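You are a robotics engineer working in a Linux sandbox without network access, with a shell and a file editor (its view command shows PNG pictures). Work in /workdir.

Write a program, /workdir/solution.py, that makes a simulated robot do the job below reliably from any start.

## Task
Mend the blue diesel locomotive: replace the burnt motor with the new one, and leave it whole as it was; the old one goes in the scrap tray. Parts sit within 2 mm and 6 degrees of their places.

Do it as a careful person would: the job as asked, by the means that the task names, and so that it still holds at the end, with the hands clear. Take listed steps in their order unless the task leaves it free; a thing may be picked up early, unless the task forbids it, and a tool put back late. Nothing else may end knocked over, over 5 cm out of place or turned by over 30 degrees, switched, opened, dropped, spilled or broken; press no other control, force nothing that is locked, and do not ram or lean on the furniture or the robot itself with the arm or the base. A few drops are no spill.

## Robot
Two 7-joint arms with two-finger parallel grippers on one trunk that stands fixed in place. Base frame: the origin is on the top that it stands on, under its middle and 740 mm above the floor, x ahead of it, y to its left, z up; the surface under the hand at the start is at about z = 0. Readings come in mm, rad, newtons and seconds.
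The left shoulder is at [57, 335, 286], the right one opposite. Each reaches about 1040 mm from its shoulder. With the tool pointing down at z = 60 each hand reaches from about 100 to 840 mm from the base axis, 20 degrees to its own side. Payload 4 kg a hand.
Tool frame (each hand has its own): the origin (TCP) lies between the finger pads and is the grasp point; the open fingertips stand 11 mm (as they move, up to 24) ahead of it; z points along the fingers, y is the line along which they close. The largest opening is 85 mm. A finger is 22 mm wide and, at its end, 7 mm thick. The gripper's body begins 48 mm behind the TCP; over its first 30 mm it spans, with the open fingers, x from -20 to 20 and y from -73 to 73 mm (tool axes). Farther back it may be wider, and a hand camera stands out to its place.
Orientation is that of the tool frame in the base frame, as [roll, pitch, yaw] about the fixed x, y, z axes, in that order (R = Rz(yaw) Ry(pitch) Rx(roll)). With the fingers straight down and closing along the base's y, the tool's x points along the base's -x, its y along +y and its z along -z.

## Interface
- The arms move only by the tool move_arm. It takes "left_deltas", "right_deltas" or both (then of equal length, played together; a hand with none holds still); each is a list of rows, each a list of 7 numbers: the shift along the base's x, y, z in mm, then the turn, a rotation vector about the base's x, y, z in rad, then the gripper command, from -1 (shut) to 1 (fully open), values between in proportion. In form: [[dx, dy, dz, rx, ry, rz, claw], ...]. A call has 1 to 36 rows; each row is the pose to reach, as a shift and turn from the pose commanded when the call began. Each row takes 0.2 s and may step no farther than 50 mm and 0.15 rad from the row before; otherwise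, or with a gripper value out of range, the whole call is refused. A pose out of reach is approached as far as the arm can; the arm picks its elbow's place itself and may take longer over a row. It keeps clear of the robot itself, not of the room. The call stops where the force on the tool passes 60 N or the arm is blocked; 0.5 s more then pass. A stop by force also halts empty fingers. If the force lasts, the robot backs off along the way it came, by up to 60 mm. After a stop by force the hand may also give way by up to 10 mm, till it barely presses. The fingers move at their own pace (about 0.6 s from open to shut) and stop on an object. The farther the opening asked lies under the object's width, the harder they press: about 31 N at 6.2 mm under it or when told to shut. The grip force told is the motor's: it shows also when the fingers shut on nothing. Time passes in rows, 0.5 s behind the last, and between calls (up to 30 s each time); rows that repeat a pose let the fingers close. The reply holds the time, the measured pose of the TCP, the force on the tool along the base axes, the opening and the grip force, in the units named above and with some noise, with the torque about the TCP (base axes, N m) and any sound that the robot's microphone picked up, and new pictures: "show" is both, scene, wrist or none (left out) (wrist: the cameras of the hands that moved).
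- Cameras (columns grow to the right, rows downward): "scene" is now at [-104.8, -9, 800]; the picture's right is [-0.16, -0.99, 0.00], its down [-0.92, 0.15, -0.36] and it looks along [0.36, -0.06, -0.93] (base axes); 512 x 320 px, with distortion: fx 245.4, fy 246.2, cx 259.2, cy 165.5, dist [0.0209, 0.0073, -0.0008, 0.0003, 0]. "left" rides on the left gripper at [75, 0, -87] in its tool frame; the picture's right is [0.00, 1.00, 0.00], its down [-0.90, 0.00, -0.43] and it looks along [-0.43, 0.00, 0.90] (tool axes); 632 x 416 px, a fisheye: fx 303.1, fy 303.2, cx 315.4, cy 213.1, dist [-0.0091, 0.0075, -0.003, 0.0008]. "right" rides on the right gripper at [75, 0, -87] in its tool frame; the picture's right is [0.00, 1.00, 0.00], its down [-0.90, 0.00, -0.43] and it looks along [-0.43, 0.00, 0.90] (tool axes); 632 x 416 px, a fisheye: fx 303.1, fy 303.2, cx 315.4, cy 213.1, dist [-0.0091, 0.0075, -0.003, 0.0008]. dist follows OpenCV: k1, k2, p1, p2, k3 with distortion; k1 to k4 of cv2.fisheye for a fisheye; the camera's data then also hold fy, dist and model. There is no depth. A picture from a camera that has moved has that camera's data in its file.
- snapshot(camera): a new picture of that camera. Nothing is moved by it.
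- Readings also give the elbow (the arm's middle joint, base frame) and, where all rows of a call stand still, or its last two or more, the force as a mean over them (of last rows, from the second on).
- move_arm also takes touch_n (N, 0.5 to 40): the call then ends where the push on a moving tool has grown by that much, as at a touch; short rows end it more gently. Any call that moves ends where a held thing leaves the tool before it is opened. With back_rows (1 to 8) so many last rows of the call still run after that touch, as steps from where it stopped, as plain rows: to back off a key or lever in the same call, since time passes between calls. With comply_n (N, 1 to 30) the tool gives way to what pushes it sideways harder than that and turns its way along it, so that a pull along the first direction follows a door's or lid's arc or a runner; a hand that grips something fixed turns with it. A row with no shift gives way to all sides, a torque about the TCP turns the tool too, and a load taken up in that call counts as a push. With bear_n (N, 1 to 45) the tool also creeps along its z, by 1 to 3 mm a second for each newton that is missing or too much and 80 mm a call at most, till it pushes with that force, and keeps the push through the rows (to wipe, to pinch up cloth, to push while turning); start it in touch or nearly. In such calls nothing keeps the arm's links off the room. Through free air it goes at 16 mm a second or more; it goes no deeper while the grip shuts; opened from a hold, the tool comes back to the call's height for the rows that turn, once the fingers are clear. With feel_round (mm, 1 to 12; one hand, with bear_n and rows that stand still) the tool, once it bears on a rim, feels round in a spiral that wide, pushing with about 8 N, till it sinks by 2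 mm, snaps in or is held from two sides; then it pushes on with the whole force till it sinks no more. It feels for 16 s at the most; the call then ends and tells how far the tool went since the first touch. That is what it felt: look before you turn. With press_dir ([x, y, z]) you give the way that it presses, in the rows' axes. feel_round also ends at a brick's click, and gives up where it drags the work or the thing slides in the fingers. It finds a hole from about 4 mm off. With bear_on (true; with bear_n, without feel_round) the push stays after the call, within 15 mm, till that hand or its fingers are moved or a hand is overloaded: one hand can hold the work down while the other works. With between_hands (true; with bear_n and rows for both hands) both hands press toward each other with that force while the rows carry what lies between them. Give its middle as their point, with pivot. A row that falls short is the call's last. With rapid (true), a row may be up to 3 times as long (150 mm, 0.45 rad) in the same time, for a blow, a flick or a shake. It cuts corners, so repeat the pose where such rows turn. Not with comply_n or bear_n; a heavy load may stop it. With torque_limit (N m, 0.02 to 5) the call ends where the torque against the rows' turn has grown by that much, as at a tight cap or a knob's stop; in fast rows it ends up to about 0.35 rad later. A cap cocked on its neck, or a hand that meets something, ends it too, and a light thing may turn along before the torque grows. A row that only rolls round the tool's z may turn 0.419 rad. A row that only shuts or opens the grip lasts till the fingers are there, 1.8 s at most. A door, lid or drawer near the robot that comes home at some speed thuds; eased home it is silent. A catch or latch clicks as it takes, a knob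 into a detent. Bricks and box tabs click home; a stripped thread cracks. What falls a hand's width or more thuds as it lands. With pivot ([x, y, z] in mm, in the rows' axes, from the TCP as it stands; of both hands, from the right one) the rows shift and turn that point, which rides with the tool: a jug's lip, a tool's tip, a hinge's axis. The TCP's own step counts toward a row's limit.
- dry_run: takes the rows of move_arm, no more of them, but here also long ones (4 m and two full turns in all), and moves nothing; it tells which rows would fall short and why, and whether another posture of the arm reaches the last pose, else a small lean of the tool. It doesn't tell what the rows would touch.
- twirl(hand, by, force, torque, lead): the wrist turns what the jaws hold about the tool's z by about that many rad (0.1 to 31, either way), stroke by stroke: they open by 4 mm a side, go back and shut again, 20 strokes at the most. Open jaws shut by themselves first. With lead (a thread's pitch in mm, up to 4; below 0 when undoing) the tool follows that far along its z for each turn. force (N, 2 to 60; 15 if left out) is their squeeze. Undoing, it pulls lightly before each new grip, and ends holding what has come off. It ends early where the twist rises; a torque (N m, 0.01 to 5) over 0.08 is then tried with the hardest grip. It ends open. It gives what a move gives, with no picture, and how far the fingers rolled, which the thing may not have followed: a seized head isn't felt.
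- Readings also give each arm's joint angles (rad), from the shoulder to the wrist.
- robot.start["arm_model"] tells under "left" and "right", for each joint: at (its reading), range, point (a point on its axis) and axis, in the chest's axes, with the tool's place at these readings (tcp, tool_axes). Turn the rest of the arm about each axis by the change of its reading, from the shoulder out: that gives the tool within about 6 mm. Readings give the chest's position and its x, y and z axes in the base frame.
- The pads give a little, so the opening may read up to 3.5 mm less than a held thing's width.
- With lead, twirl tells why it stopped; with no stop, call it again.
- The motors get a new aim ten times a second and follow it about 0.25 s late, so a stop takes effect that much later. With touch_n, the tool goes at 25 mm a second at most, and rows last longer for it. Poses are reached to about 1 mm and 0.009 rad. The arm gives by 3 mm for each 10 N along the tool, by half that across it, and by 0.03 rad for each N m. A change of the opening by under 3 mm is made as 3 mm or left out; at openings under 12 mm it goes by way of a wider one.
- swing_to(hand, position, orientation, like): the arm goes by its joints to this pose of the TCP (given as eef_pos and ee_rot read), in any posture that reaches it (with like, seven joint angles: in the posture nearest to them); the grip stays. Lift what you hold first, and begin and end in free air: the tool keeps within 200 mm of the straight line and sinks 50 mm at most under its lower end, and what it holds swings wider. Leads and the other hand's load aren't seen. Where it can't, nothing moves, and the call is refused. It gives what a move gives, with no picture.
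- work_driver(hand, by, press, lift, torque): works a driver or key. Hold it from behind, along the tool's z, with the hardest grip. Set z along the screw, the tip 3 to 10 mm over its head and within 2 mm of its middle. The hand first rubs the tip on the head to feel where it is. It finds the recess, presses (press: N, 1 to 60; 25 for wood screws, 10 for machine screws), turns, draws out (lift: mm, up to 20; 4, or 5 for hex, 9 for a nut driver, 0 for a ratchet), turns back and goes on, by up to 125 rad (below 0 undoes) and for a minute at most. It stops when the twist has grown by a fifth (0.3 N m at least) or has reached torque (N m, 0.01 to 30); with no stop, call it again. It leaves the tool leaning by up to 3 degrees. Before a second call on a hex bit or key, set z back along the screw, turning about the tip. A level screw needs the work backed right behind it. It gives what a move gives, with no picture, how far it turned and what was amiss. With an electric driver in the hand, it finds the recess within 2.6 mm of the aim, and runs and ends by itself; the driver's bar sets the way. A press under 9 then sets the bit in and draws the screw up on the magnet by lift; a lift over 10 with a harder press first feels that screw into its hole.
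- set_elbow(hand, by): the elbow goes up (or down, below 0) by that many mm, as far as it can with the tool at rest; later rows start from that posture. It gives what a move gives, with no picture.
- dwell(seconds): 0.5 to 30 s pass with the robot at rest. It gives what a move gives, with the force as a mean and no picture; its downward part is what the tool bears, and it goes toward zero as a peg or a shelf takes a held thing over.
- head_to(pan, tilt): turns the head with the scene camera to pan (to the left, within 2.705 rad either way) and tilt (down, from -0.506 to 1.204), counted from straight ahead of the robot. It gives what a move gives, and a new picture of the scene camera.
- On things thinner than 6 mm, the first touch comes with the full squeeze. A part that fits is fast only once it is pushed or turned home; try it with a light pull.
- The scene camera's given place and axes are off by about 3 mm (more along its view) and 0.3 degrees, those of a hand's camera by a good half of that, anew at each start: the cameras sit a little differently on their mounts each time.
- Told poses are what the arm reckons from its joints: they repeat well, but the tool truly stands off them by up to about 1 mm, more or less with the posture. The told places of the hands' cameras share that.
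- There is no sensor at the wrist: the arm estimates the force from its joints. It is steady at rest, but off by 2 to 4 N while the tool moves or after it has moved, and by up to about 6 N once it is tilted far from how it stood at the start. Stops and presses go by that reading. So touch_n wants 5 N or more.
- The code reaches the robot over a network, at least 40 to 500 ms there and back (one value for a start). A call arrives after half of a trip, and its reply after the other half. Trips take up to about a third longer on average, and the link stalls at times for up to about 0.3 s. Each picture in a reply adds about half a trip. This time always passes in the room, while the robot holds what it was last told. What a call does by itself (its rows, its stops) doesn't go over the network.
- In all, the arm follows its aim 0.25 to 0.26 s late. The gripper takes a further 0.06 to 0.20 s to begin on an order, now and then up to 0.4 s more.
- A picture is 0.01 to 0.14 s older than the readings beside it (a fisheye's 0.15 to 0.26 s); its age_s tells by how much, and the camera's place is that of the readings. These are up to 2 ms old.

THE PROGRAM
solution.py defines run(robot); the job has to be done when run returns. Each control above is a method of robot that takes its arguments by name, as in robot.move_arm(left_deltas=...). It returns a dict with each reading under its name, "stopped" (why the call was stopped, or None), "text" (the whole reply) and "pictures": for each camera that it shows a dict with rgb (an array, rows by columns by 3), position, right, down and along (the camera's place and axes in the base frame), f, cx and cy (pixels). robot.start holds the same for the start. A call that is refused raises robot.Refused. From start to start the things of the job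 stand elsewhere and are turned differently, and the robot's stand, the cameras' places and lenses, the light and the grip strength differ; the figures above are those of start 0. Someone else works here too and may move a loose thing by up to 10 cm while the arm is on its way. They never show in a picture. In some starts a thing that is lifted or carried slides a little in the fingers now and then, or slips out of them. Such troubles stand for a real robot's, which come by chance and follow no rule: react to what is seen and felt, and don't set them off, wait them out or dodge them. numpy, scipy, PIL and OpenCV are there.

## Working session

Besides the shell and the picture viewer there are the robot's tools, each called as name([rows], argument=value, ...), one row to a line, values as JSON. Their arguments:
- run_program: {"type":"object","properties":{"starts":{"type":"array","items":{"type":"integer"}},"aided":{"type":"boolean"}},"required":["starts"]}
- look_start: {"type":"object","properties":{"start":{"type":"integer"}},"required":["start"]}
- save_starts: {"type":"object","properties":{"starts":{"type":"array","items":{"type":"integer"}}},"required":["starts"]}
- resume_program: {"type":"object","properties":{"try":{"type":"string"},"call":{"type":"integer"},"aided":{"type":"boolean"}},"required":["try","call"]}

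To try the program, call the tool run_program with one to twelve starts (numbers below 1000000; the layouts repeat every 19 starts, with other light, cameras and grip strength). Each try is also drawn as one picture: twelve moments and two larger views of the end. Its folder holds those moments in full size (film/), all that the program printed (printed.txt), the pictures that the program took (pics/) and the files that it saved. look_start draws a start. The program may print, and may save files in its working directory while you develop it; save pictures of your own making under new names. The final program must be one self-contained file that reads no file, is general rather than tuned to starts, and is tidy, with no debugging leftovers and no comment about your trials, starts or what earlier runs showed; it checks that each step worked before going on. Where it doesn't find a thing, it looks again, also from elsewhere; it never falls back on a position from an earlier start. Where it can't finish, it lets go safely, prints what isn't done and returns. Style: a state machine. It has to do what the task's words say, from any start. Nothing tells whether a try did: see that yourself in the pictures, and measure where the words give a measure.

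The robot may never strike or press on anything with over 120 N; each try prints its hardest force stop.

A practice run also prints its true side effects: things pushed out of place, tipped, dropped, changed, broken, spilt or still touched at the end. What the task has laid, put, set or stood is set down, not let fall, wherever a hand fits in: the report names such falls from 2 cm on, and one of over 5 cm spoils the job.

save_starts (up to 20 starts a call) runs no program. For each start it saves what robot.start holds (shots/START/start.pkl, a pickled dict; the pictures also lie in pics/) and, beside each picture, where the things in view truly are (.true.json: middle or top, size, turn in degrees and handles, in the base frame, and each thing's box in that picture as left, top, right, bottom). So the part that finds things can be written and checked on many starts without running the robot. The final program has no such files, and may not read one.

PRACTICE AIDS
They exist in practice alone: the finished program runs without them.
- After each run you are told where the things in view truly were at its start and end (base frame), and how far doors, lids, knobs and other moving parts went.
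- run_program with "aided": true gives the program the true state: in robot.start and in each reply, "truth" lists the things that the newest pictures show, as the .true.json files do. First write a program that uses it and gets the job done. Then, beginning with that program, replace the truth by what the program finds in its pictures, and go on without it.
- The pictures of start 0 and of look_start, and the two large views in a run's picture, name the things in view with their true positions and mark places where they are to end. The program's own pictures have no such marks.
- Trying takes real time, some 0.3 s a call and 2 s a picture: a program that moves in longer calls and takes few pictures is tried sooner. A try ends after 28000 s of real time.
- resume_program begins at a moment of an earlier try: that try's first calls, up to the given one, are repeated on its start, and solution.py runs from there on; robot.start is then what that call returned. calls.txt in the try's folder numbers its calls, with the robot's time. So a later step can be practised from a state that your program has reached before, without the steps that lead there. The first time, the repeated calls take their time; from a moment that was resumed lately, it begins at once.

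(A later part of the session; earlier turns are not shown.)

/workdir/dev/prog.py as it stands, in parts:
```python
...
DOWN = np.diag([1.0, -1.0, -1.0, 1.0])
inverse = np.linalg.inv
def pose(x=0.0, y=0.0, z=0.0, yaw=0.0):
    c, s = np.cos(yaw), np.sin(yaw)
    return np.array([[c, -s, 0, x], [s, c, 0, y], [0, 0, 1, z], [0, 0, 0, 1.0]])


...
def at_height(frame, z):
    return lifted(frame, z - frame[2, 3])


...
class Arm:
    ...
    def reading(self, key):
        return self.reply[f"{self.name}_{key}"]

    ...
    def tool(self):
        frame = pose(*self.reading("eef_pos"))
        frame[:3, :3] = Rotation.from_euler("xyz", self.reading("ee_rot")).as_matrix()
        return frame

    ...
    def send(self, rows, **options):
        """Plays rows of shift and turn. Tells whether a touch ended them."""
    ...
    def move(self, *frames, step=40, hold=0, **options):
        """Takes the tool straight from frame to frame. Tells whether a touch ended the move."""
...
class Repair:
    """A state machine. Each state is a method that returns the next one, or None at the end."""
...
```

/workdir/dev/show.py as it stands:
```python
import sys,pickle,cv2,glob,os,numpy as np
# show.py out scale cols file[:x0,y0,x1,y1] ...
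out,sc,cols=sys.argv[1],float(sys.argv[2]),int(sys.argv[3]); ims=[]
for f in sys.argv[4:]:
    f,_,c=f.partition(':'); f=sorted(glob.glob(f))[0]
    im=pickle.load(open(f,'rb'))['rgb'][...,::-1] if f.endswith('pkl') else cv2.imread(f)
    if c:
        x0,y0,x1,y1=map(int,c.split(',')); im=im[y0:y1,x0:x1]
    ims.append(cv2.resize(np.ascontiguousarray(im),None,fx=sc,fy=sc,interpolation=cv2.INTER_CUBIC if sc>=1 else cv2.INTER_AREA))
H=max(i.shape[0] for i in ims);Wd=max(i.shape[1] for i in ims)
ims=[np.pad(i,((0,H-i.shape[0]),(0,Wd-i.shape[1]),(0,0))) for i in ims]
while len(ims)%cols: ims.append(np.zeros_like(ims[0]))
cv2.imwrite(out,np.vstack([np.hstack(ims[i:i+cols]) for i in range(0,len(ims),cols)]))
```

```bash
    def look_down_on(self, frame, z):
        arms = [self.arm] if self.arm else []
        self.use(min(arms + self.arms, key=lambda arm: apart(arm.within_reach(at_height(frame, z) @ DOWN), frame) > 70))
        arm = self.arm
        upright = pose(*frame[:2, 3], z, yaw_of(frame))
        same_way = askew(upright, arm.tool) < 0.3 and apart(upright, arm.tool) < 60
        tool = facing(upright, arm.tool if same_way else pose(yaw=arm.easy_yaw)) @ DOWN
        way = arm.travel_to(arm.within_reach(tool))
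        if arm.tool[2, 3] < LOOK_Z - 40:
            arm.move(at_height(arm.tool, LOOK_Z - 30))
        arm.opening = OPEN
        return arm.look(*way)

    def track_down(self, thing, z=LOOK_Z):
        """Finds a thing: where it was, then from higher up, then with the head, then all over the table."""
        if thing.frame is not None:
            for height, spread in ((z, 150), (WIDE_LOOK_Z, 220)):
                view = self.look_down_on(thing.frame, height)
                if self.recognise(view, thing, spread=spread):
                    return view
                thing.fallen = isinstance(thing, Part)
        for view in self.head_views():
            score, frame = max((view.search(thing.look, level, WORKPLACE, 3, self.before_leaflet)
                                for level in thing.levels), key=lambda found: found[0])
            if score > 0.8:
                view = self.look_down_on(frame, LOOK_Z)
                if self.recognise(view, thing, frame):
                    return view
                break
        for y in (-300, -100, 100, 300):
            place = pose(250, y, 0, np.pi / 2)
            view = self.look_down_on(place, WIDE_LOOK_Z)
            if self.recognise(view, thing, place, 220):
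                return view
        raise Hopeless(f"the {thing.name} can't be found")

    def see_chassis(self, view):
        """Measures the chassis past the load. Where the board is on, that stands in for it."""
        if self.board.seated:
            self.board.frame = self.chassis.frame @ inverse(self.board_play)
            found = self.recognise(view, self.board)
            self.chassis.frame = self.board.frame @ self.board_play
            return found
        match, frame = view.fit(CHASSIS_LOOK, self.chassis.frame, (3, 3, 1.5, 1e-3, 1e-3, 0.03))
        if match > 0.7:
            self.chassis.frame = frame
        return match > 0.7 or self.recognise(view, self.chassis)

    def lose_sight_of(self, thing):
        """The goal has moved out of sight or reach: lays the load aside and goes to look for it."""
        self.detour = True
        self.carry_aside()
        self.set_down()
        self.detour = False
        if thing is self.chassis and self.board.seated:
            self.track_down(self.board)
            self.chassis.frame = self.board.frame @ self.board_play
        else:
            self.track_down(thing)
        raise Trouble(f"the {thing.name} was not where it had been")

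    # ------------------------------------------------------------------------------------------------ judging

    def seat(self, part):
        return facing(lifted(self.chassis.frame, part.seat_z), part.frame)

    def gap(self, seat):
        return self.arm.carried[2, 3] - seat[2, 3]

    def resting(self, part):
        """The part's frame, upright, and at the height of what it rests on where that is plain."""
        z = part.frame[2, 3]
        level = part.seat_z if part.seated else min((0, TRAY_FLOOR, part.seat_z), key=lambda level: abs(level - z))
        if part.size[2] != MOTOR_BLOCKS[0][2] and level == TRAY_FLOOR and not part.fallen:
            level = 0
        return pose(*part.frame[:2, 3], level if abs(level - z) < 5 else z, yaw_of(part.frame))

    def in_scrap(self, part):
        ends = apply(part.frame, [(-30, 0, 0), (30, 0, 0)])[:, :2]
        return part.frame[2, 3] < 10 and not distance_to(self.scrap.frame, (126, 96), ends).any()

    def sits_right(self, view):
        """Compares the seated part with the chassis as the same picture shows it."""
        part = self.part
        if part is self.body:
            seat = self.seat(part)
        else:
            along = 1e-3 if part is self.board else 3          # the board hides what marks the chassis lengthwise
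            guess = lifted(part.frame, -part.seat_z) if part is self.board else self.chassis.frame
            guess = pose(*guess[:3, 3], yaw_of(guess))
            match, frame = view.fit(CHASSIS_LOOK, guess, (along, 3, along, 1e-3, 1e-3, 0.03))
            if match < 0.4 or apart(frame, self.chassis.frame) > 4:
                return False
            self.chassis.frame = frame
            seat = self.seat(part)
            if part is self.board:
                self.board_play = inverse(part.frame) @ frame
        return apart(part.frame, seat) < 2 and askew(part.frame, seat) < 0.06 and abs(part.frame[2, 3] - seat[2, 3]) < 4

    # ------------------------------------------------------------------------------------------------ planning

    def use(self, arm):
        if arm is not self.arm:
            if self.arm:
                self.arm.stow()
            self.arm = arm
            if arm:
                arm.deploy()

    def plan_grip(self):
        """Chooses arm and hold. A part that no arm can take all the way is laid aside between them."""
        part = self.part
        source = self.resting(part)
        ends = {ASIDE: source, SEAT: self.seat(part),
                SCRAP: facing(at_height(self.scrap.frame, TRAY_FLOOR), source)}[self.goal]
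        options = []
        for arm in self.arms:
            for lean in (0,) if part.seated else (0, 0.25, -0.25, 0.45, -0.45):
                for turn in (0, np.pi):
                    hold = (pose(z=part.grip_z - 23 + 11 * abs(lean), yaw=turn) @ twist(turn=(0, lean, 0))
                            @ pose(z=23) @ DOWN)
                    through = arm.reaches(ends @ hold, 40) and not (lean and self.goal == SEAT)
                    strain = max(abs(arm.strain(frame @ hold)) for frame in (source, ends))
                    cost = 100 * (not arm.reaches(source @ hold, 60)) + 10 * (not through) + 50 * abs(lean)
                    options.append((cost + (arm is not (self.arm or self.arms[0])) + strain / 10, arm, hold, through))
        _, arm, self.hold, through = min(options, key=lambda option: option[0])
        self.detour = not through
        return arm

    def tall_room(self, xy):
        """How far points lie from the leaflet and the robot's own feet."""
        boxes = ROBOT_FEET + [(self.leaflet.frame, self.leaflet.size)] * (self.leaflet.frame is not None)
        return np.min([distance_to(frame, size, xy) for frame, size in boxes], 0)

    def elbow_room(self, frame):
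        return self.tall_room(frame[:2, 3])

    def headroom(self, frame):
        """The height at which the load clears what lies under it there."""
        length, breadth, _ = self.arm.load.size
        spine = apply(frame, np.linspace((-length / 2, 0, 0), (length / 2, 0, 0), 9))[:, :2]
        tall = [(self.chassis.frame, (216, 44), HIGH_CARRY)]
        if not self.body.seated and self.arm.load is not self.body:
            tall.append((self.body.frame, self.body.size, LOW_CARRY + 18))
        return max([LOW_CARRY] + [height for place, size, height in tall
                                  if distance_to(place, size, spine).min() < breadth / 2 + 30])

    def carry(self, goal):
        """Carries the load over a place, no higher than the things on the way ask for, and looks."""
        arm = self.arm
        start = arm.carried
        turn = arm.strain(goal @ inverse(arm.grasp)) - arm.strain(arm.tool)
        count = int(max(apart(start, goal) / 20, abs(turn) / 0.08)) + 1
        way = [pose(*(start[:2, 3] + (goal - start)[:2, 3] * share), 0, yaw_of(start) + turn * share)
               for share in np.arange(count + 1) / count]
        needs = np.array([self.headroom(frame) for frame in way])
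        heights = [(needs - 10 * np.maximum(np.abs(np.arange(count + 1) - i) - 1, 0)).max() for i in range(count + 1)]
        return arm.look(*[lifted(frame, z) @ inverse(arm.grasp) for frame, z in zip(way, heights)], step=25)

    def free_spot(self):
        """A nearby place on the bare table with room for the load and the fingers, and a clear way to it."""
        arm, part = self.arm, self.part
        start, places = arm.carried, grid(125, 480, -440, 440, 8).reshape(-1, 2).astype(float)
        others = [(thing.frame, thing.size) for thing in (self.chassis, self.scrap, *self.parts)
                  if thing is not part and thing.frame is not None] + [(frame, part.size) for frame in self.taken]

        def room(xy):
            i, j = np.clip(np.rint((xy - self.cells[0, 0]) / CELL), 0, np.array(self.room.shape) - 1).astype(int).T
            return np.min([self.room[i, j] + 4, self.tall_room(xy) - 8] + [distance_to(*other, xy) for other in others], 0)

        reach = [np.linalg.norm(places - some.shoulder[:2], axis=1) for some in self.arms]
        reach = {some: (out > REACH[0] + 10) & (out < REACH[1] - 30) for some, out in zip(self.arms, reach)}
        shared = np.logical_and(*reach.values())
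        spine = np.linspace(-0.5, 0.5, 9) * (part.size[0] - 20)
        best = (-np.inf, 0, None)
        for turn in np.radians((0, -20, 20, -40, 40, -60, 60, -80, 80)):
            yaw = yaw_of(start) + turn
            if abs(arm.strain(arm.tool) + turn) > max(1.1, abs(arm.strain(arm.tool))):
                continue
            along = np.array([np.cos(yaw), np.sin(yaw)])
            margin = [room(places + along * k) - part.size[1] / 2 - 14 for k in spine] + [room(places) - 48]
            for share in (0.25, 0.5, 0.75):
                middle, heading = start[:2, 3] + (places - start[:2, 3]) * share, yaw_of(start) + turn * share
                margin += [self.tall_room(middle + k * np.array([np.cos(heading), np.sin(heading)])) - need
                           for k, need in ((spine[0], 10), (0, 45), (spine[-1], 10))]
            margin = np.where(reach[arm], np.min(margin, 0), -99)
            merit = (np.minimum(margin, 14) - 0.03 * np.linalg.norm(places - start[:2, 3], axis=1) - 2 * abs(turn)
                     + shared * (30 if self.detour else 4))
            i = np.where(margin > -8, merit, merit - 100).argmax()
            if merit[i] - 100 * (margin[i] <= -8) > best[0]:
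                best = (merit[i] - 100 * (margin[i] <= -8), margin[i], pose(*places[i], 0, yaw))
        if best[1] < -14:
            raise Hopeless(f"there is no room to lay the {part.name} down")
        return best[2]

    # ------------------------------------------------------------------------------------------------ handling

    def coax(self, seat):
        """Leans on a part that has stopped short, so that its lead-in can take it. Tells whether it sank."""
        arm, before = self.arm, self.gap(seat)
        for _ in range(3):
            if arm.clicked or self.gap(seat) < 2.5 or arm.push > 12:
                break
            arm.send([(0, 0, -2.5, 0, 0, 0)])
        return self.gap(seat) >= 2.5 and self.gap(seat) < before - 2.5 and not arm.clicked

    def release(self):
        arm, part = self.arm, self.arm.load
        part.frame, arm.load = arm.carried, None
        part.frame = pose(*part.frame[:3, 3], yaw_of(part.frame))
        arm.set_fingers(part.width + 14)
        arm.move(arm.tool @ pose(z=-part.size[2] - 8), step=12)


def run(robot):
    Repair(robot).run()
E
cat > dev/wrap.py <<'E'


# ======== DEV WRAPPER
import pickle as _pk, traceback as _tb, builtins as _bi
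np.set_printoptions(precision=1,suppress=True,linewidth=200)
_f=open('log.txt','w'); _T={}; _N=[0]; _J=[None]; _t=[0]
def _log(*a): _bi.print(*a,file=_f,flush=True)
def print(*a):
    _log('>>>',*a)
    if not str(a[0]).startswith('The '): _bi.print(_t[0],*a)
_NAMES={'body':'locomotive body','chassis':'diesel chassis','scrap tray':'diesel scrap'}
def _tf(n):
    t=_T.get(_NAMES.get(n,n))
    if not t: return None
    return pose(*t.get('centre',t.get('top'))[:2],0 if n in('chassis','scrap tray') else t['foot_top_z'][0],np.radians(t['yaw']))
def _e(n,F):
    G=_tf(n)
    if G is None or F is None: return ''
    D=inverse(G)@facing(F,G); return f'{n}:err{np.r_[D[:3,3],np.degrees(yaw_of(D))]}'+(f" TILT{_T[_NAMES.get(n,n)]['tilt']}" if _T[_NAMES.get(n,n)].get('tilt',0)>2 else '')
class _R:
    def __init__(s,r): s._r=r; s.start=r.start; s.Refused=r.Refused
    def __getattr__(s,k):
        def f(**kw):
            r=getattr(s._r,k)(**kw); _t[0]=r.get('t',_t[0]); J=_J[0]
            held=J.arm.load.name if J.arm and J.arm.load else None
            for t in r.get('truth',[]):
                if 'size' not in t: continue
                o=_T.get(t['name']); _T[t['name']]=t; c=lambda t:np.array(t.get('centre',t.get('top')))
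                if o and t['name']!=_NAMES.get(held,held) and np.abs(c(t)-c(o)).max()>2.5: _log('   MOVED',_t[0],c(o),o['yaw'],'->',t['name'],c(t),t['yaw'],t.get('tilt'))
            ex=[l for l in r['text'].split('\n') if not l.startswith(('left_','right_','chest','head','t:','left joints','right joints','truth')) and 'changed by as much' not in l]
            if ex: _log('   ',_t[0],k,ex)
            if J.arm and k=='move_arm' and J.arm.load and (_S[0] in('insert','press') and not kw.get('show') or 'touch_n' in kw):
                a=J.arm; old=a.reply; a.reply=r
                D=inverse(J.seat(a.load) if _S[0] in('insert','press') else J.target if J.target is not None else np.eye(4))@a.carried
                _log('      ',_t[0],'off',np.r_[D[:3,3],np.degrees(yaw_of(D))],'F',r[a.name+'_force'],'touch' if r['stopped'] else ''); a.reply=old
            for cam,p in r.get('pictures',{}).items():
                _N[0]+=1; p=dict(p,read={k:v for k,v in r.items() if k!='pictures'},cam=cam,T=dict(_T))
                _pk.dump(p,open(f"{_N[0]:02d}_{_S[0]}_{J.steps[0][0].name.split()[0] if J.steps else ''}.pkl",'wb'))
            return r
        return f
_S=['']
def _state(name):
    f=getattr(Repair,name)
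    def g(s):
        _S[0]=name
        try: return f(s)
        finally:
            a=s.arm; p=s.steps[0][0] if s.steps else s.body
            x=f'{a.name[0]} tcp{a.tool[:3,3]} ' if a else ''
            if a and a.load: x+=f'grasp{a.grasp[:3,3]} pitch{np.degrees(a.grasp[0,2]):.1f} w{a.reading("width")} g{a.reading("grip_force")} '+_e(p.name,a.carried)
            elif name in('find','survey'): x+=_e(p.name,p.frame)
            if name=='carry_to_seat': x+=' '+_e('chassis',s.chassis.frame)
            if name=='check': x+=str(_T.get(_NAMES.get(_P[0],_P[0])))
            if name=='survey': x+=_e('new motor',s.new.frame)
            _P[0]=p.name
            _log(_t[0],name,f'pic{_N[0]}',x,'DETOUR' if s.detour else '')
    setattr(Repair,name,g)
_P=['']
for _n in 'survey find grip nudge lift carry_aside carry_to_scrap carry_to_seat set_down insert press leave_seated check recover finish give_up right_it'.split():
    if hasattr(Repair,_n): _state(_n)
_fit=View.fit
def _fit2(s,look,guess,doubt=LYING):
    m,F=_fit(s,look,guess,doubt)
    if m<0.8: _log('      weak fit',[k for k,v in globals().items() if v is look][0],round(m,2),f'pic{_N[0]}',F[:3,3])
    return m,F
View.fit=_fit2
_gc=Arm.gauge_camera
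def _gc2(s): _gc(s); _log('   camera',s.name,s.camera_shift)
Arm.gauge_camera=_gc2
def run(robot):
    for t in robot.start.get('truth',[]):
        if 'size' in t: _T[t['name']]=t
    J=_J[0]=Repair(_R(robot))
    try: J.run()
    except Exception: _log(_tb.format_exc()); _bi.print(_tb.format_exc()[-600:])
    _bi.print('left:',len(J.steps),'t',_t[0])
E
cat > dev/mk.sh <<'E'
#!/bin/bash
cd /workdir; cat dev/p1.py dev/p2.py > dev/prog.py
if [ "$1" = clean ]; then cp dev/prog.py solution.py; else cat dev/prog.py dev/wrap.py $1 > solution.py; fi
python3 -m py_compile solution.py && wc -l solution.py
E
chmod +x dev/mk.sh; dev/mk.sh
cat > /tmp/t.py <<'E'
import sys,time,types; sys.path.insert(0,'dev')
from v0 import L,truth,glob
from prog import *
np.set_printoptions(precision=2,suppress=True,linewidth=170)
for r in sorted(glob.glob('/workdir/runs/009_*')+glob.glob('/workdir/runs/010_*')):
    p=L(r+'/*locobo_far.pkl'); a=Arm(types.SimpleNamespace(start=dict(p['read'],pictures={p['cam']:p})),p['cam']); a.gauge_camera()
    p=L(r+'/*locobo_lift.pkl'); a.reply=dict(p['read'],pictures={p['cam']:p}); a.load=Part("body", BODY_LOOK, [(107, 17.5, 36)], 29, 31, 35, 0, True); a.grasp=DOWN@pose(z=-31); ok=a.see_load()
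    print(r[-8:],a.camera_shift,ok,a.grasp[:3,3])
E
python3 /tmp/t.py
```

```text
1115 solution.py
9_start0 [0.   1.2  0.46] True [ 1.48  0.48 30.61]
9_start8 [ 0.   -0.8   2.76] True [-2.28  0.27 31.73]
0_start1 [0.   1.2  2.76] True [ 3.52  0.41 30.96]
_start10 [ 0.   1.2 -0. ] True [ 1.01 -0.06 29.63]
_start11 [0.   0.3  0.69] True [ 1.94  0.46 31.06]
_start12 [0.   0.6  0.46] True [ 0.57 -0.03 31.25]
_start13 [ 0.   -0.8   1.84] True [-1.72 -0.04 31.99]
_start14 [ 0.  -0.2  2.3] True [-0.04  0.23 31.32]
0_start2 [ 0.    1.6  -1.38] True [-1.57  0.13 39.12]
0_start3 [0.  1.6 2.3] True [-0.19  0.35 30.49]
0_start4 [ 0.    1.1  -0.23] True [ 0.47 -0.17 29.69]
0_start5 [ 0.  -0.6  4. ] True [ 2.46 -0.29 30.98]
0_start6 [0.   1.6  1.38] True [ 1.26  0.91 30.83]
0_start9 [ 0.    0.5  -2.07] True [ 0.21  0.3  30.72]
```

run_program(starts=[1,2], aided=true)

```text
start 1: the program ran to its end; ended at 185 s after 105 calls; force stops 0; side effects: none; picture: runs/012_start1/film.png
truly, at the start (base frame, mm): service stand middle [210.0, 1.0, 12.0], turned -35.0 degrees; new motor middle [322.0, -270.0, 12.0], turned -84.0 degrees; diesel chassis middle [210.0, 1.0, 33.0], turned -35.0 degrees; locomotive body middle [210.0, 1.0, 47.0], turned -35.0 degrees; diesel scrap top [325.0, 299.0, 4.0], turned -87.0 degrees; locomotive leaflet middle [548.0, 27.0, 133.0], turned -91.0 degrees; spares tray middle [322.0, -270.0, 8.0], turned -84.0 degrees; scrap tray middle [325.0, 299.0, 8.0], turned -87.0 degrees
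truly, at the end (base frame, mm): service stand middle [210.0, 2.0, 12.0], turned -35.0 degrees; new motor middle [209.0, 2.0, 37.0], turned -35.0 degrees; diesel chassis middle [210.0, 2.0, 33.0], turned -35.0 degrees; locomotive body middle [210.0, 2.0, 47.0], turned -35.0 degrees; burnt motor middle [328.0, 300.0, 12.0], turned -85.0 degrees; diesel scrap top [325.0, 299.0, 4.0], turned -87.0 degrees; green t-shirt middle [315.0, 644.0, 34.0], its own corners (two of the hem, then the upper outer ends) [[293.0, 614.0, 1.0], [303.0, 672.0, 1.0], [283.0, 739.0, 1.0], [359.0, 594.0, 1.0]], the middle of its top edge [320.0, 679.0, 60.0], 18% lying open; red t-shirt middle [74.0, 666.0, 34.0], its own corners (two of the hem, then the upper outer ends) [[96.0, 696.0, 1.0], [87.0, 638.0, 1.0], [106.0, 571.0, 1.0], [31.0, 716.0, 1.0]], the middle of its top edge [70.0, 631.0, 60.0], 17% lying open; scrap tray middle [325.0, 299.0, 8.0], turned -87.0 degrees; spares tray middle [322.0, -270.0, 8.0], turned -84.0 degrees
left: 0 t 184.6

start 2: the program ran to its end; ended at 173 s after 99 calls; force stops 0; side effects: diesel burnt was dropped, not set down; picture: runs/012_start2/film.png
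truly, at the start (base frame, mm): service stand middle [358.0, -46.0, 12.0], turned -98.0 degrees; new motor middle [316.0, -337.0, 12.0], turned -78.0 degrees; diesel chassis middle [358.0, -46.0, 33.0], turned -98.0 degrees; locomotive body middle [358.0, -46.0, 47.0], turned -98.0 degrees; diesel scrap top [367.0, 191.0, 4.0], turned -103.0 degrees; locomotive leaflet middle [542.0, -120.0, 133.0], turned -86.0 degrees; spares tray middle [316.0, -337.0, 8.0], turned -78.0 degrees; scrap tray middle [367.0, 191.0, 8.0], turned -103.0 degrees
truly, at the end (base frame, mm): service stand middle [358.0, -46.0, 12.0], turned -98.0 degrees; new motor middle [316.0, -337.0, 12.0], turned -78.0 degrees; diesel chassis middle [358.0, -46.0, 33.0], turned -98.0 degrees; circuit board middle [173.0, -46.0, 5.0], turned -97.0 degrees; locomotive body middle [240.0, 0.0, 18.0], turned -76.0 degrees; burnt motor middle [285.0, 28.0, 10.0], turned -83.0 degrees; diesel scrap top [367.0, 191.0, 4.0], turned -103.0 degrees; green t-shirt middle [315.0, 594.0, 34.0], its own corners (two of the hem, then the upper outer ends) [[293.0, 564.0, 1.0], [303.0, 622.0, 1.0], [283.0, 689.0, 1.0], [359.0, 544.0, 1.0]], the middle of its top edge [320.0, 629.0, 60.0], 18% lying open; red t-shirt middle [74.0, 616.0, 34.0], its own corners (two of the hem, then the upper outer ends) [[96.0, 646.0, 1.0], [87.0, 588.0, 1.0], [106.0, 521.0, 1.0], [31.0, 666.0, 1.0]], the middle of its top edge [70.0, 581.0, 60.0], 17% lying open; spares tray middle [316.0, -337.0, 8.0], turned -78.0 degrees
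82.3 Setback: the burnt motor slipped out of the fingers.
101.0 Setback: something lies too close to the burnt motor.
115.6 Setback: something lies too close to the burnt motor.
125.6 Setback: the fingers closed to 17.6 mm, which is not the width of the burnt motor.
135.9 Setback: the fingers closed to 17.6 mm, which is not the width of the burnt motor.
145.8 Setback: the fingers closed to 17.2 mm, which is not the width of the burnt motor.
154.6 Setback: the fingers closed to 17.6 mm, which is not the width of the burnt motor.
166.2 Setback: the fingers closed to 17.2 mm, which is not the width of the burnt motor.
172.5 Not done: burnt motor in the scrap tray; new motor in its place; circuit board in its place; body in its place.
left: 4 t 172.5
```

```bash
cd /workdir; cut -c1-210 runs/012_start1/log.txt; echo; sed -n '/burnt\|pic1[4-9]/,$p' runs/012_start2/log.txt | cut -c1-210 | head -40; python3 dev/show.py /tmp/b.png 0.75 3 $(ls runs/012_start2/*.pkl | sed -n '14,19p')
```

```text
16.7 survey pic1 body:err[-0.6  0.8  0.  -1. ]new motor:err[-2.1 -0.8  0.   3. ] 
   camera right [0.  1.  2.8]
25.6 find pic2 r tcp[209.4   2.8 130.4] body:err[-3.4 -0.4 -0.9  0.1] 
30.6 grip pic3 r tcp[207.5   2.5  60.2] grasp[ 0.4  0.  31.7] pitch-0.2 w34.8 g37.5 body:err[-3.2 -0.3 -0.5  0.2] 
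    32.0 move_arm ['heard: pop']
33.5 lift pic4 r tcp[207.2   3.1  99.7] grasp[ 0.4  0.3 31.8] pitch-0.2 w34.8 g37.6 body:err[-2.4  0.1 -0.1  0.1] 
36.2 carry_aside pic5 r tcp[293.7  95.1  69. ] grasp[ 0.4  0.3 31.8] pitch-0.2 w34.8 g37.4 body:err[-2.8 -0.2 -0.8  0.1] 
       39.9 off [-0.5 -0.2 -0.7  0. ] F [-0.6, 0.9, 1.1] touch
42.4 set_down pic5 r tcp[293.3  95.5  75.1]  
>>> The body is aside.
44.3 check pic6 r tcp[292.1  96.2 105.1] {'name': 'locomotive body', 'centre': [295.0, 94.0, 18.0], 'size': [214.0, 35.0, 36.0], 'yaw': -35.0, 'tilt': 0, 'foot_top_z': [0.0, 36.0]} 
46.7 find pic7 r tcp[207.8   2.7 129.7] circuit board:err[-3.2 -0.4 -1.5  0.1] 
52.2 grip pic8 r tcp[207.7   2.2  74.3] grasp[ 0.7  0.  28.3] pitch0.1 w16.0 g38.3 circuit board:err[-3.3 -0.3 -1.   0.1] 
    53.6 move_arm ['heard: pop']
54.9 lift pic9 r tcp[207.1   2.4  96.1] grasp[ 0.5  0.2 27.8] pitch-0.1 w16.0 g38.0 circuit board:err[-2.9  0.4 -0.7  0. ] 
57.5 carry_aside pic10 r tcp[165.3 -88.3  75.8] grasp[ 0.5  0.2 27.8] pitch-0.1 w16.0 g37.5 circuit board:err[-2.8  0.5 -0.   0. ] 
       61.9 off [-0.1 -0.1 -1.1  0.2] F [-0.7, 0.0, -0.9] touch
64.0 set_down pic10 r tcp[165.9 -87.8  45.6]  
>>> The circuit board is aside.
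66.1 check pic11 r tcp[165.  -88.  105.6] {'name': 'circuit board', 'centre': [167.0, -89.0, 5.0], 'size': [102.0, 24.0, 10.0], 'yaw': -35.0, 'tilt': 0, 'foot_top_z': [0.0, 10.0]} 
      weak fit BURNT_LOOK 0.71 pic12 [207.6   2.2  27. ]
68.5 find pic12 r tcp[207.4   2.1 129.1] burnt motor:err[-2.6 -0.4 -2.  -0.2] 
76.2 grip pic13 r tcp[208.7   1.8  57.2] grasp[ 0.4  0.  31.1] pitch-0.1 w20.0 g17.4 burnt motor:err[-1.3 -1.  -2.9  0.3] 
79.1 lift pic14 r tcp[208.    1.7  98.8] grasp[ 0.9  0.3 30.2] pitch0.3 w20.0 g17.2 burnt motor:err[-2.   0.2 -2.4  0.6] 
83.8 carry_to_scrap pic15 r tcp[327.7 301.4  60.7] grasp[ 0.9  0.3 30.2] pitch0.3 w20.0 g17.8 burnt motor:err[-1.6 -0.9 -2.5  0.2] 
       87.2 off [-0.1  0.2 -1.9  0.2] F [-0.3, -1.4, -0.2] touch
89.3 set_down pic15 r tcp[327.4 300.4  55.9]  
>>> The burnt motor is in the scrap tray.
91.9 check pic16 r tcp[327.4 302.  105. ] {'name': 'burnt motor', 'centre': [328.0, 300.0, 12.0], 'size': [71.0, 20.0, 16.0], 'yaw': -85.0, 'tilt': 0, 'foot_top_z': [4.0, 20.0]} 
96.9 find pic17 r tcp[ 320.8 -267.4  130.6] new motor:err[-3.3 -0.4 -0.8  0.3] 
101.6 grip pic18 r tcp[ 321.4 -267.5   31.7] grasp[-0.  0. 29.] pitch0.2 w20.0 g17.7 new motor:err[-2.6 -0.3 -1.3  0.3] 
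104.5 lift pic19 r tcp[ 321.8 -267.1   59.1] grasp[ 0.1  0.6 28.6] pitch0.2 w20.0 g18.4 new motor:err[-3.2 -0.3 -0.5  0.5] 
108.5 carry_to_seat pic20 r tcp[224.7 -10.9  96.5] grasp[-0.7  0.1 29. ] pitch0.1 w20.0 g17.9 new motor:err[-2.4  0.4 -1.5  0.4] chassis:err[-3.2 -1.  -0.2  0.1] 
       109.6 off [ 1.2 -0.3 38.2  0.1] F [-0.8, 0.4, -1.2] 
       111.9 off [ 0.8  0.3 27.1  0.2] F [-0.9, -0.5, -1.2] 
       112.9 off [-1.   0.1 26.5 -0.3] F [0.0, -0.6, -1.2] 
       113.8 off [ 1.1 -0.3 27.4  0. ] F [0.1, -0.8, -1.3] 
       114.8 off [-0.4  0.3 27.2  0. ] F [0.0, -1.7, -1.5] 
       117.8 off [ 0.6 -0.1 -0.8  0. ] F [0.5, -0.6, 1.0] touch
117.8 insert pic21 r tcp[206.6   2.8  57.2] grasp[-0.7  0.2 29.2] pitch0.2 w20.0 g17.9 new motor:err[-1.8 -0.5 -1.   0.2] 
119.9 leave_seated pic21 r tcp[205.4   3.1  81.6]  
>>> The new motor is in its place.
122.3 check pic22 r tcp[207.7   2.2 104.3] {'name': 'new motor', 'centre': [209.0, 2.0, 37.0], 'size': [71.0, 20.0, 16.0], 'yaw': -35.0, 'tilt': 0, 'foot_top_z': [29.0, 45.0]} 
124.7 find pic23 r tcp[164.9 -88.  130.5] circuit board:err[-2.5 -0.5 -3.   0.1] 
130.0 grip pic24 r tcp[164.2 -88.1  27.1] grasp[-0.5  0.  27.7] pitch-0.1 w16.0 g37.7 circuit board:err[-2.3 -0.8 -0.6  0.1] 
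132.9 lift pic25 r tcp[164.7 -88.1  57.9] grasp[-0.5 -0.  27.5] pitch-0.2 w16.0 g37.7 circuit board:err[-2.4  0.3 -0.6  0.6] 
135.4 carry_to_seat pic26 r tcp[224.5  -9.8  94.8] grasp[-0.1 -0.  27.5] pitch-0.5 w16.0 g37.4 circuit board:err[-2.5 -0.5 -0.7  0.1] chassis:err[-2.8 -1.1 -1.1  0.1] 
       136.5 off [ 0.   1.  21.5 -0.1] F [-0.6, -0.1, -0.2] 
       139.0 off [ 0.1  0.1  8.5 -0. ] F [-1.3, -0.5, -1.3] 
       140.4 off [-0.6  0.2  1.6 -0.2] F [-0.8, -0.2, -0.3] touch
140.4 insert pic27 r tcp[206.3   3.2  75.3] grasp[-0.2  0.2 27.8] pitch-0.4 w16.0 g37.9 circuit board:err[-2.6 -0.4 -0.5 -0. ] 
       141.2 off [-0.5  0.4  1.4 -0.2] F [-0.8, -1.2, 4.0] 
    141.9 move_arm ['heard: snap']
       141.9 off [-0.   0.4  0.1 -0.2] F [-2.0, -3.4, 10.3] 
       142.7 off [-0.   0.4  0.1 -0.2] F [-1.4, -0.8, 0.0] 
142.7 press pic27 r tcp[206.9   3.   73.8] grasp[-0.2  0.2 27.8] pitch-0.4 w16.0 g38.2 circuit board:err[-2.8 -0.8 -1.  -0. ] 
145.0 leave_seated pic27 r tcp[206.6   2.9  92.1]  
      weak fit CHASSIS_LOOK 0.63 pic28 [207.1   2.5  -0.9]
>>> The circuit board is in its place.
146.2 check pic28 r tcp[207.2   2.8 104.9] {'name': 'circuit board', 'centre': [210.0, 2.0, 52.0], 'size': [102.0, 24.0, 10.0], 'yaw': -35.0, 'tilt': 0, 'foot_top_z': [47.0, 57.0]} 
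148.6 find pic29 r tcp[292.8  95.9 129.7] body:err[-2.9 -0.1 -1.1  0.2] 
153.8 grip pic30 r tcp[293.1  96.3  30.9] grasp[ 0.   0.  31.7] pitch-0.2 w34.8 g37.9 body:err[-3.  -0.5 -0.8  0.2] 
156.5 lift pic31 r tcp[292.5  96.1  62.1] grasp[-0.1  0.3 31.9] pitch-0.2 w34.8 g37.8 body:err[-2.5 -0.1 -0.8  0.1] 
158.5 carry_to_seat pic32 r tcp[254.   30.9 100.1] grasp[ 0.   0.4 31.6] pitch-0.1 w34.8 g37.4 body:err[-2.7  0.9 -0.5  0. ] chassis:err[-2.8 -1.  -0.8  0.2] 
       159.9 off [-0.6 -1.  39.6 -0.1] F [0.9, 0.6, -0.8] 
       162.1 off [ 0.3 -0.2 31.7  0.4] F [-0.8, -0.1, -1.3] 
       163.0 off [ 0.2 -0.2 31.5 -0.1] F [-0.9, 0.1, -1.5] 
       164.0 off [-0.5  0.9 32.5 -0.1] F [-1.3, -0.7, -1.6] 
       164.9 off [ 0.1 -0.5 32.  -0.1] F [-1.3, -0.4, -2.2] 
       167.9 off [0.2 0.2 1.8 0.1] F [-1.0, 1.3, 0.0] touch
167.9 insert pic33 r tcp[207.3   2.6  61.8] grasp[ 0.   0.2 31.7] pitch-0.1 w34.8 g37.8 body:err[-1.8 -0.2  0.1  0.3] 
       168.7 off [0.2 0.2 1.5 0.1] F [-1.4, 1.0, 4.2] 
       169.5 off [0.2 0.1 1.4 0.1] F [-1.6, -0.3, 9.8] 
    170.2 move_arm ['heard: snap']
       170.2 off [0.1 0.  0.4 0.1] F [-2.1, -1.6, 15.9] 
       171.0 off [ 0.2 -0.1  0.4  0.1] F [0.7, 2.0, -0.1] 
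171.0 press pic33 r tcp[207.1   2.5  60.4] grasp[ 0.   0.2 31.7] pitch-0.1 w34.8 g38.0 body:err[-2.6 -1.  -0.3  0.3] 
173.7 leave_seated pic33 r tcp[206.7   2.4 105. ]  
>>> The body is in its place.
174.8 check pic34 r tcp[207.5   2.3 104.8] {'name': 'locomotive body', 'centre': [210.0, 2.0, 47.0], 'size': [214.0, 35.0, 36.0], 'yaw': -35.0, 'tilt': 0, 'foot_top_z': [29.0, 65.0]} 
>>> The locomotive is mended.
184.6 finish pic34  

71.3 find pic12 r tcp[356.5 -47.5 129.9] burnt motor:err[ 1.5 -1.5 -1.9  0.5] 
76.9 grip pic13 r tcp[356.7 -47.7  57.6] grasp[-0.   0.  29.7] pitch-0.1 w20.0 g19.6 burnt motor:err[ 1.8 -0.  -1.1  0.2] 
80.5 lift pic14 r tcp[356.8 -47.9  98.1] grasp[-0.4 -0.5 37.1] pitch-0.3 w20.0 g18.3 burnt motor:err[ 2.3 -0.6 -1.   0.3] 
   MOVED 82.3 [262.   2.  18.] -98.0 -> locomotive body [242.   5.  18.] -89.0 0
    82.3 move_arm ['stopped in row 6 (right hand): the held thing left the tool; the commanded pose is now the measured one']
82.3 carry_to_scrap pic15 r tcp[359.9  36.2 104.6]  
>>> Setback: the burnt motor slipped out of the fingers.
84.4 recover pic15 r tcp[359.7  36.  104.6]  
      weak fit BURNT_LOOK 0.51 pic16 [357.7 -49.    5.2]
      weak fit BURNT_LOOK 0.56 pic16 [358.2 -42.6  17.7]
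      weak fit BURNT_LOOK 0.38 pic16 [357.3 -27.6  31. ]
      weak fit BURNT_LOOK 0.45 pic16 [362.4 -13.9  44.3]
      weak fit BURNT_LOOK 0.58 pic17 [358.2 -33.2  29.5]
      weak fit BURNT_LOOK 0.48 pic17 [361.1 -23.2  46.1]
      weak fit BURNT_LOOK 0.79 pic18 [271.7  27.4   0.1]
      weak fit BURNT_LOOK 0.51 pic18 [269.9  34.9  29.5]
91.9 find pic18 r tcp[271.3  30.3 130.1] burnt motor:err[-5.4 -1.1 12.6 -0.3] 
      weak fit BURNT_LOOK 0.73 pic19 [272.2  33.7  11.2]
97.1 grip pic19 r tcp[273.2  33.2  57.8]  
101.0 nudge pic19 r tcp[285.   33.2  58.9]  
>>> Setback: something lies too close to the burnt motor.
103.2 recover pic19 r tcp[285.   33.  105.5]  
      weak fit BURNT_LOOK 0.75 pic20 [271.8  34.6  12.8]
      weak fit BURNT_LOOK 0.27 pic20 [266.9  42.8  28.5]
      weak fit BURNT_LOOK 0.34 pic20 [337.5 -38.1  45.2]
104.4 find pic20 r tcp[272.1  34.1 129.4] burnt motor:err[-0.1 -0.9  0.5  0.2] 
   MOVED 106.6 [242.   5.  18.] -89.0 -> locomotive body [248.   7.  18.] -88.0 0
      weak fit BURNT_LOOK 0.71 pic21 [274.3  27.8  -0. ]
   MOVED 107.7 [248.   7.  18.] -88.0 -> locomotive body [264.   2.  18.] -83.0 0
   MOVED 107.7 [275.  29.   8.] -88.0 -> burnt motor [289.  28.   8.] -83.0 0
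   MOVED 108.7 [264.   2.  18.] -83.0 -> locomotive body [259.   3.  18.] -83.0 0
   MOVED 109.7 [259.   3.  18.] -83.0 -> locomotive body [254.   2.  18.] -81.0 0
111.8 grip pic21 r tcp[274.1  27.7  58.2]  
   MOVED 112.6 [252.   4.  18.] -82.0 -> locomotive body [249.   3.  18.] -81.0 0
115.6 nudge pic21 r tcp[262.5  27.   59.8]  
>>> Setback: something lies too close to the burnt motor.
117.8 recover pic21 r tcp[261.5  27.7 105.3]  
      weak fit BURNT_LOOK 0.79 pic22 [286.9  32.8  12.2]
      weak fit BURNT_LOOK 0.34 pic22 [285.9  35.2  30.3]
      weak fit BURNT_LOOK 0.52 pic22 [326.2  -1.8  47.2]
```

View /tmp/b.png

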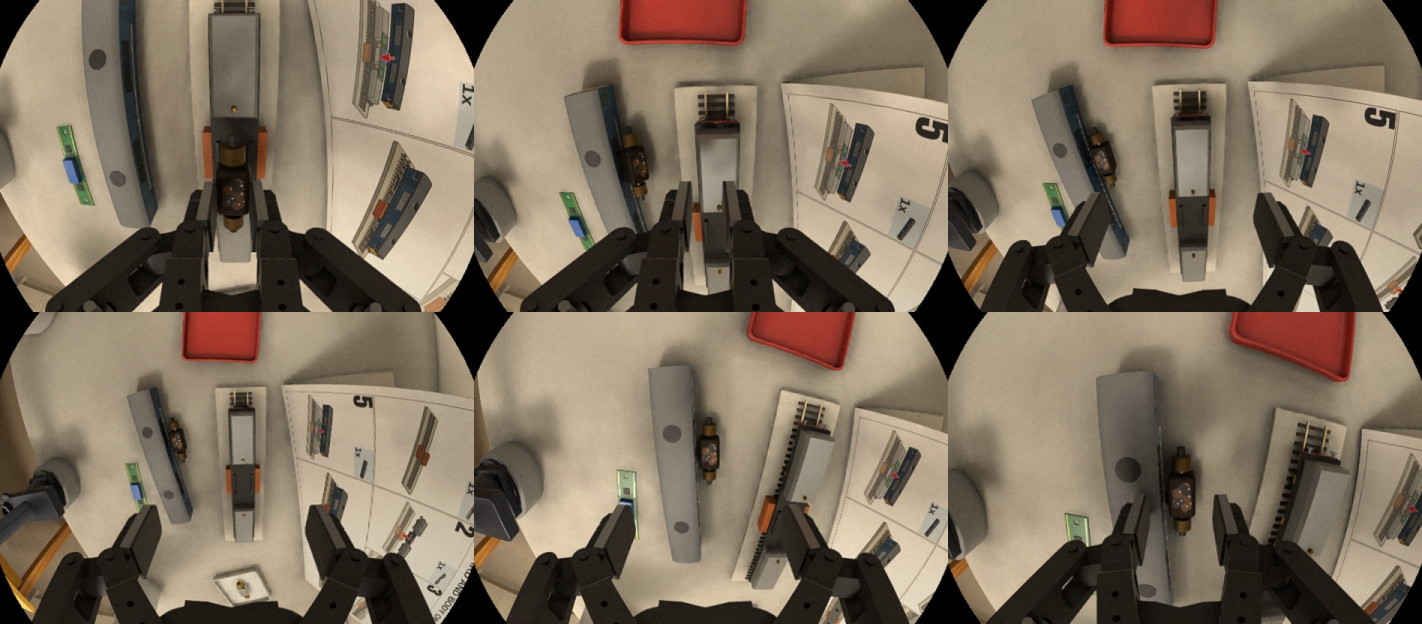

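```bash
cd /workdir; grep -n "" runs/012_start1/calls.txt | sed -n '44,62p' | cut -c1-110
cat > dev/x1.py <<'E'

def run(robot):
    J=_J[0]=Repair(robot); a=J.arm=J.arms[0]; a.camera_shift=np.array([0,1,2.8]); P=_bi.print
    def tr(n='new motor'):
        r=robot.move_arm(right_deltas=[[0,0,0,0,0,0,2*a.opening/85-1]],show='both'); a.reply=r
        for t in r['truth']:
            if 'size' in t: _T[t['name']]=t
        t=_T[n]; return t['centre'],t['yaw'],t['tilt']
    yaw=np.radians(-35); C=pose(210,2,0,yaw+np.pi); T=lambda x,y,z:C@pose(x,y,z)@DOWN
    off=lambda G:(inverse(G@DOWN)@a.tool)[:3,3]
    a.opening=22
    # settling
    a.move(T(0,0,130),hold=2); 
    for k in range(3):
        a.move(T(-22,0,110)); a.move(T(0,0,110),step=20); a.move(T(0,0,98),step=10,hold=2); o=[off(T(0,0,98))]
        for i in range(2): a.send([np.zeros(6)]*3); o.append(off(T(0,0,98)))
        g=(1,0.5,0.3)[k]
        for i in range(4):
            d=(T(0,0,98)-a.tool)[:3,3]*[g,g,0]; a.send([np.r_[d,0,0,0]]*2); o.append(off(T(0,0,98)))
        for i in range(3): a.send([(0,0,-3,0,0,0)]); o.append(off(T(0,0,98)))
        P('gain',g,*o)
    # rails and floor
    for w in (22,38):
        a.opening=w; a.move(T(0,0,66),hold=1); a.move(T(0,0,44),step=2,touch_n=6); P('w',w,'touch z',a.tool[2,3],a.reading('force'),a.reading('wrist_torque'))
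    # one finger on a block
    for y in (-19,19):
        a.move(T(0,0,90)); a.move(T(70,y,90)); t0=np.array(a.reading('wrist_torque')); a.move(T(70,y,55),step=5,touch_n=8); P('y',y,a.tool[2,3],a.reading('force'),np.round(t0@C[:3,:3],2).tolist(),np.round(np.array(a.reading('wrist_torque'))@C[:3,:3],2).tolist())
        a.send([(0,0,-3,0,0,0)]*3); P('   ',a.reading('mean force') if 'right_mean force' in a.reply else a.reading('force'),np.round(np.array(a.reading('wrist_torque'))@C[:3,:3],2).tolist())
        a.move(at_height(a.tool,90))
    # table height with several openings
    a.move(T(0,0,130),pose(300,-130,130,np.pi/2)@DOWN)
    for w in (0,18,38,78):
        a.opening=w; a.move(at_height(a.tool,34),hold=2); a.move(at_height(a.tool,5),step=2,touch_n=6); P('table w',w,a.tool[2,3],a.reading('force'))
    a.move(at_height(a.tool,100))
E
dev/mk.sh dev/x1.py
```

```text
44:44 89.3 s move_arm
45:45 90.2 s move_arm
46:46 91.9 s move_arm
47:47 96.9 s move_arm
48:48 98.4 s move_arm
49:49 100.0 s move_arm
50:50 101.6 s move_arm
51:51 103.1 s move_arm
52:52 104.5 s move_arm
53:53 108.5 s move_arm
54:54 109.6 s move_arm
55:55 110.9 s move_arm
56:56 111.9 s move_arm
57:57 112.9 s move_arm
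58:58 113.8 s move_arm
59:59 114.8 s move_arm
60:60 117.8 s move_arm
61:61 118.9 s move_arm
62:62 119.9 s move_arm
1149 solution.py
```

```bash
cd /workdir; ls; ls dev runs; cat dev/mk.sh; wc -l dev/*.py; cat dev/x1.py
```

```text
__pycache__
dev
pics
runs
shots
solution.py
start0
summ.py
dev:
__pycache__
aided.py
base.py
cam.py
data.py
kin.py
mk.sh
p1.py
p2.py
prog.py
show.py
v0.py
vision.py
wrap.py
x1.py

runs:
002_start7
003_start7
004_start7
005_start7
006_start7
007_start8
008_start8
009_start0
009_start8
010_start1
010_start10
010_start11
010_start12
010_start13
010_start14
010_start2
010_start3
010_start4
010_start5
010_start6
010_start9
011_start12
012_start1
012_start2
#!/bin/bash
cd /workdir; cat dev/p1.py dev/p2.py > dev/prog.py
if [ "$1" = clean ]; then cp dev/prog.py solution.py; else cat dev/prog.py dev/wrap.py $1 > solution.py; fi
python3 -m py_compile solution.py && wc -l solution.py
   186 dev/aided.py
    38 dev/base.py
     9 dev/cam.py
    16 dev/data.py
    36 dev/kin.py
   316 dev/p1.py
   723 dev/p2.py
  1039 dev/prog.py
    13 dev/show.py
    33 dev/v0.py
   268 dev/vision.py
    76 dev/wrap.py
    34 dev/x1.py
  2787 total

def run(robot):
    J=_J[0]=Repair(robot); a=J.arm=J.arms[0]; a.camera_shift=np.array([0,1,2.8]); P=_bi.print
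    def tr(n='new motor'):
        r=robot.move_arm(right_deltas=[[0,0,0,0,0,0,2*a.opening/85-1]],show='both'); a.reply=r
        for t in r['truth']:
            if 'size' in t: _T[t['name']]=t
        t=_T[n]; return t['centre'],t['yaw'],t['tilt']
    yaw=np.radians(-35); C=pose(210,2,0,yaw+np.pi); T=lambda x,y,z:C@pose(x,y,z)@DOWN
    off=lambda G:(inverse(G@DOWN)@a.tool)[:3,3]
    a.opening=22
    # settling
    a.move(T(0,0,130),hold=2); 
    for k in range(3):
        a.move(T(-22,0,110)); a.move(T(0,0,110),step=20); a.move(T(0,0,98),step=10,hold=2); o=[off(T(0,0,98))]
        for i in range(2): a.send([np.zeros(6)]*3); o.append(off(T(0,0,98)))
        g=(1,0.5,0.3)[k]
        for i in range(4):
            d=(T(0,0,98)-a.tool)[:3,3]*[g,g,0]; a.send([np.r_[d,0,0,0]]*2); o.append(off(T(0,0,98)))
        for i in range(3): a.send([(0,0,-3,0,0,0)]); o.append(off(T(0,0,98)))
        P('gain',g,*o)
    # rails and floor
    for w in (22,38):
        a.opening=w; a.move(T(0,0,66),hold=1); a.move(T(0,0,44),step=2,touch_n=6); P('w',w,'touch z',a.tool[2,3],a.reading('force'),a.reading('wrist_torque'))
    # one finger on a block
    for y in (-19,19):
        a.move(T(0,0,90)); a.move(T(70,y,90)); t0=np.array(a.reading('wrist_torque')); a.move(T(70,y,55),step=5,touch_n=8); P('y',y,a.tool[2,3],a.reading('force'),np.round(t0@C[:3,:3],2).tolist(),np.round(np.array(a.reading('wrist_torque'))@C[:3,:3],2).tolist())
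        a.send([(0,0,-3,0,0,0)]*3); P('   ',a.reading('mean force') if 'right_mean force' in a.reply else a.reading('force'),np.round(np.array(a.reading('wrist_torque'))@C[:3,:3],2).tolist())
        a.move(at_height(a.tool,90))
    # table height with several openings
    a.move(T(0,0,130),pose(300,-130,130,np.pi/2)@DOWN)
    for w in (0,18,38,78):
        a.opening=w; a.move(at_height(a.tool,34),hold=2); a.move(at_height(a.tool,5),step=2,touch_n=6); P('table w',w,a.tool[2,3],a.reading('force'))
    a.move(at_height(a.tool,100))
```

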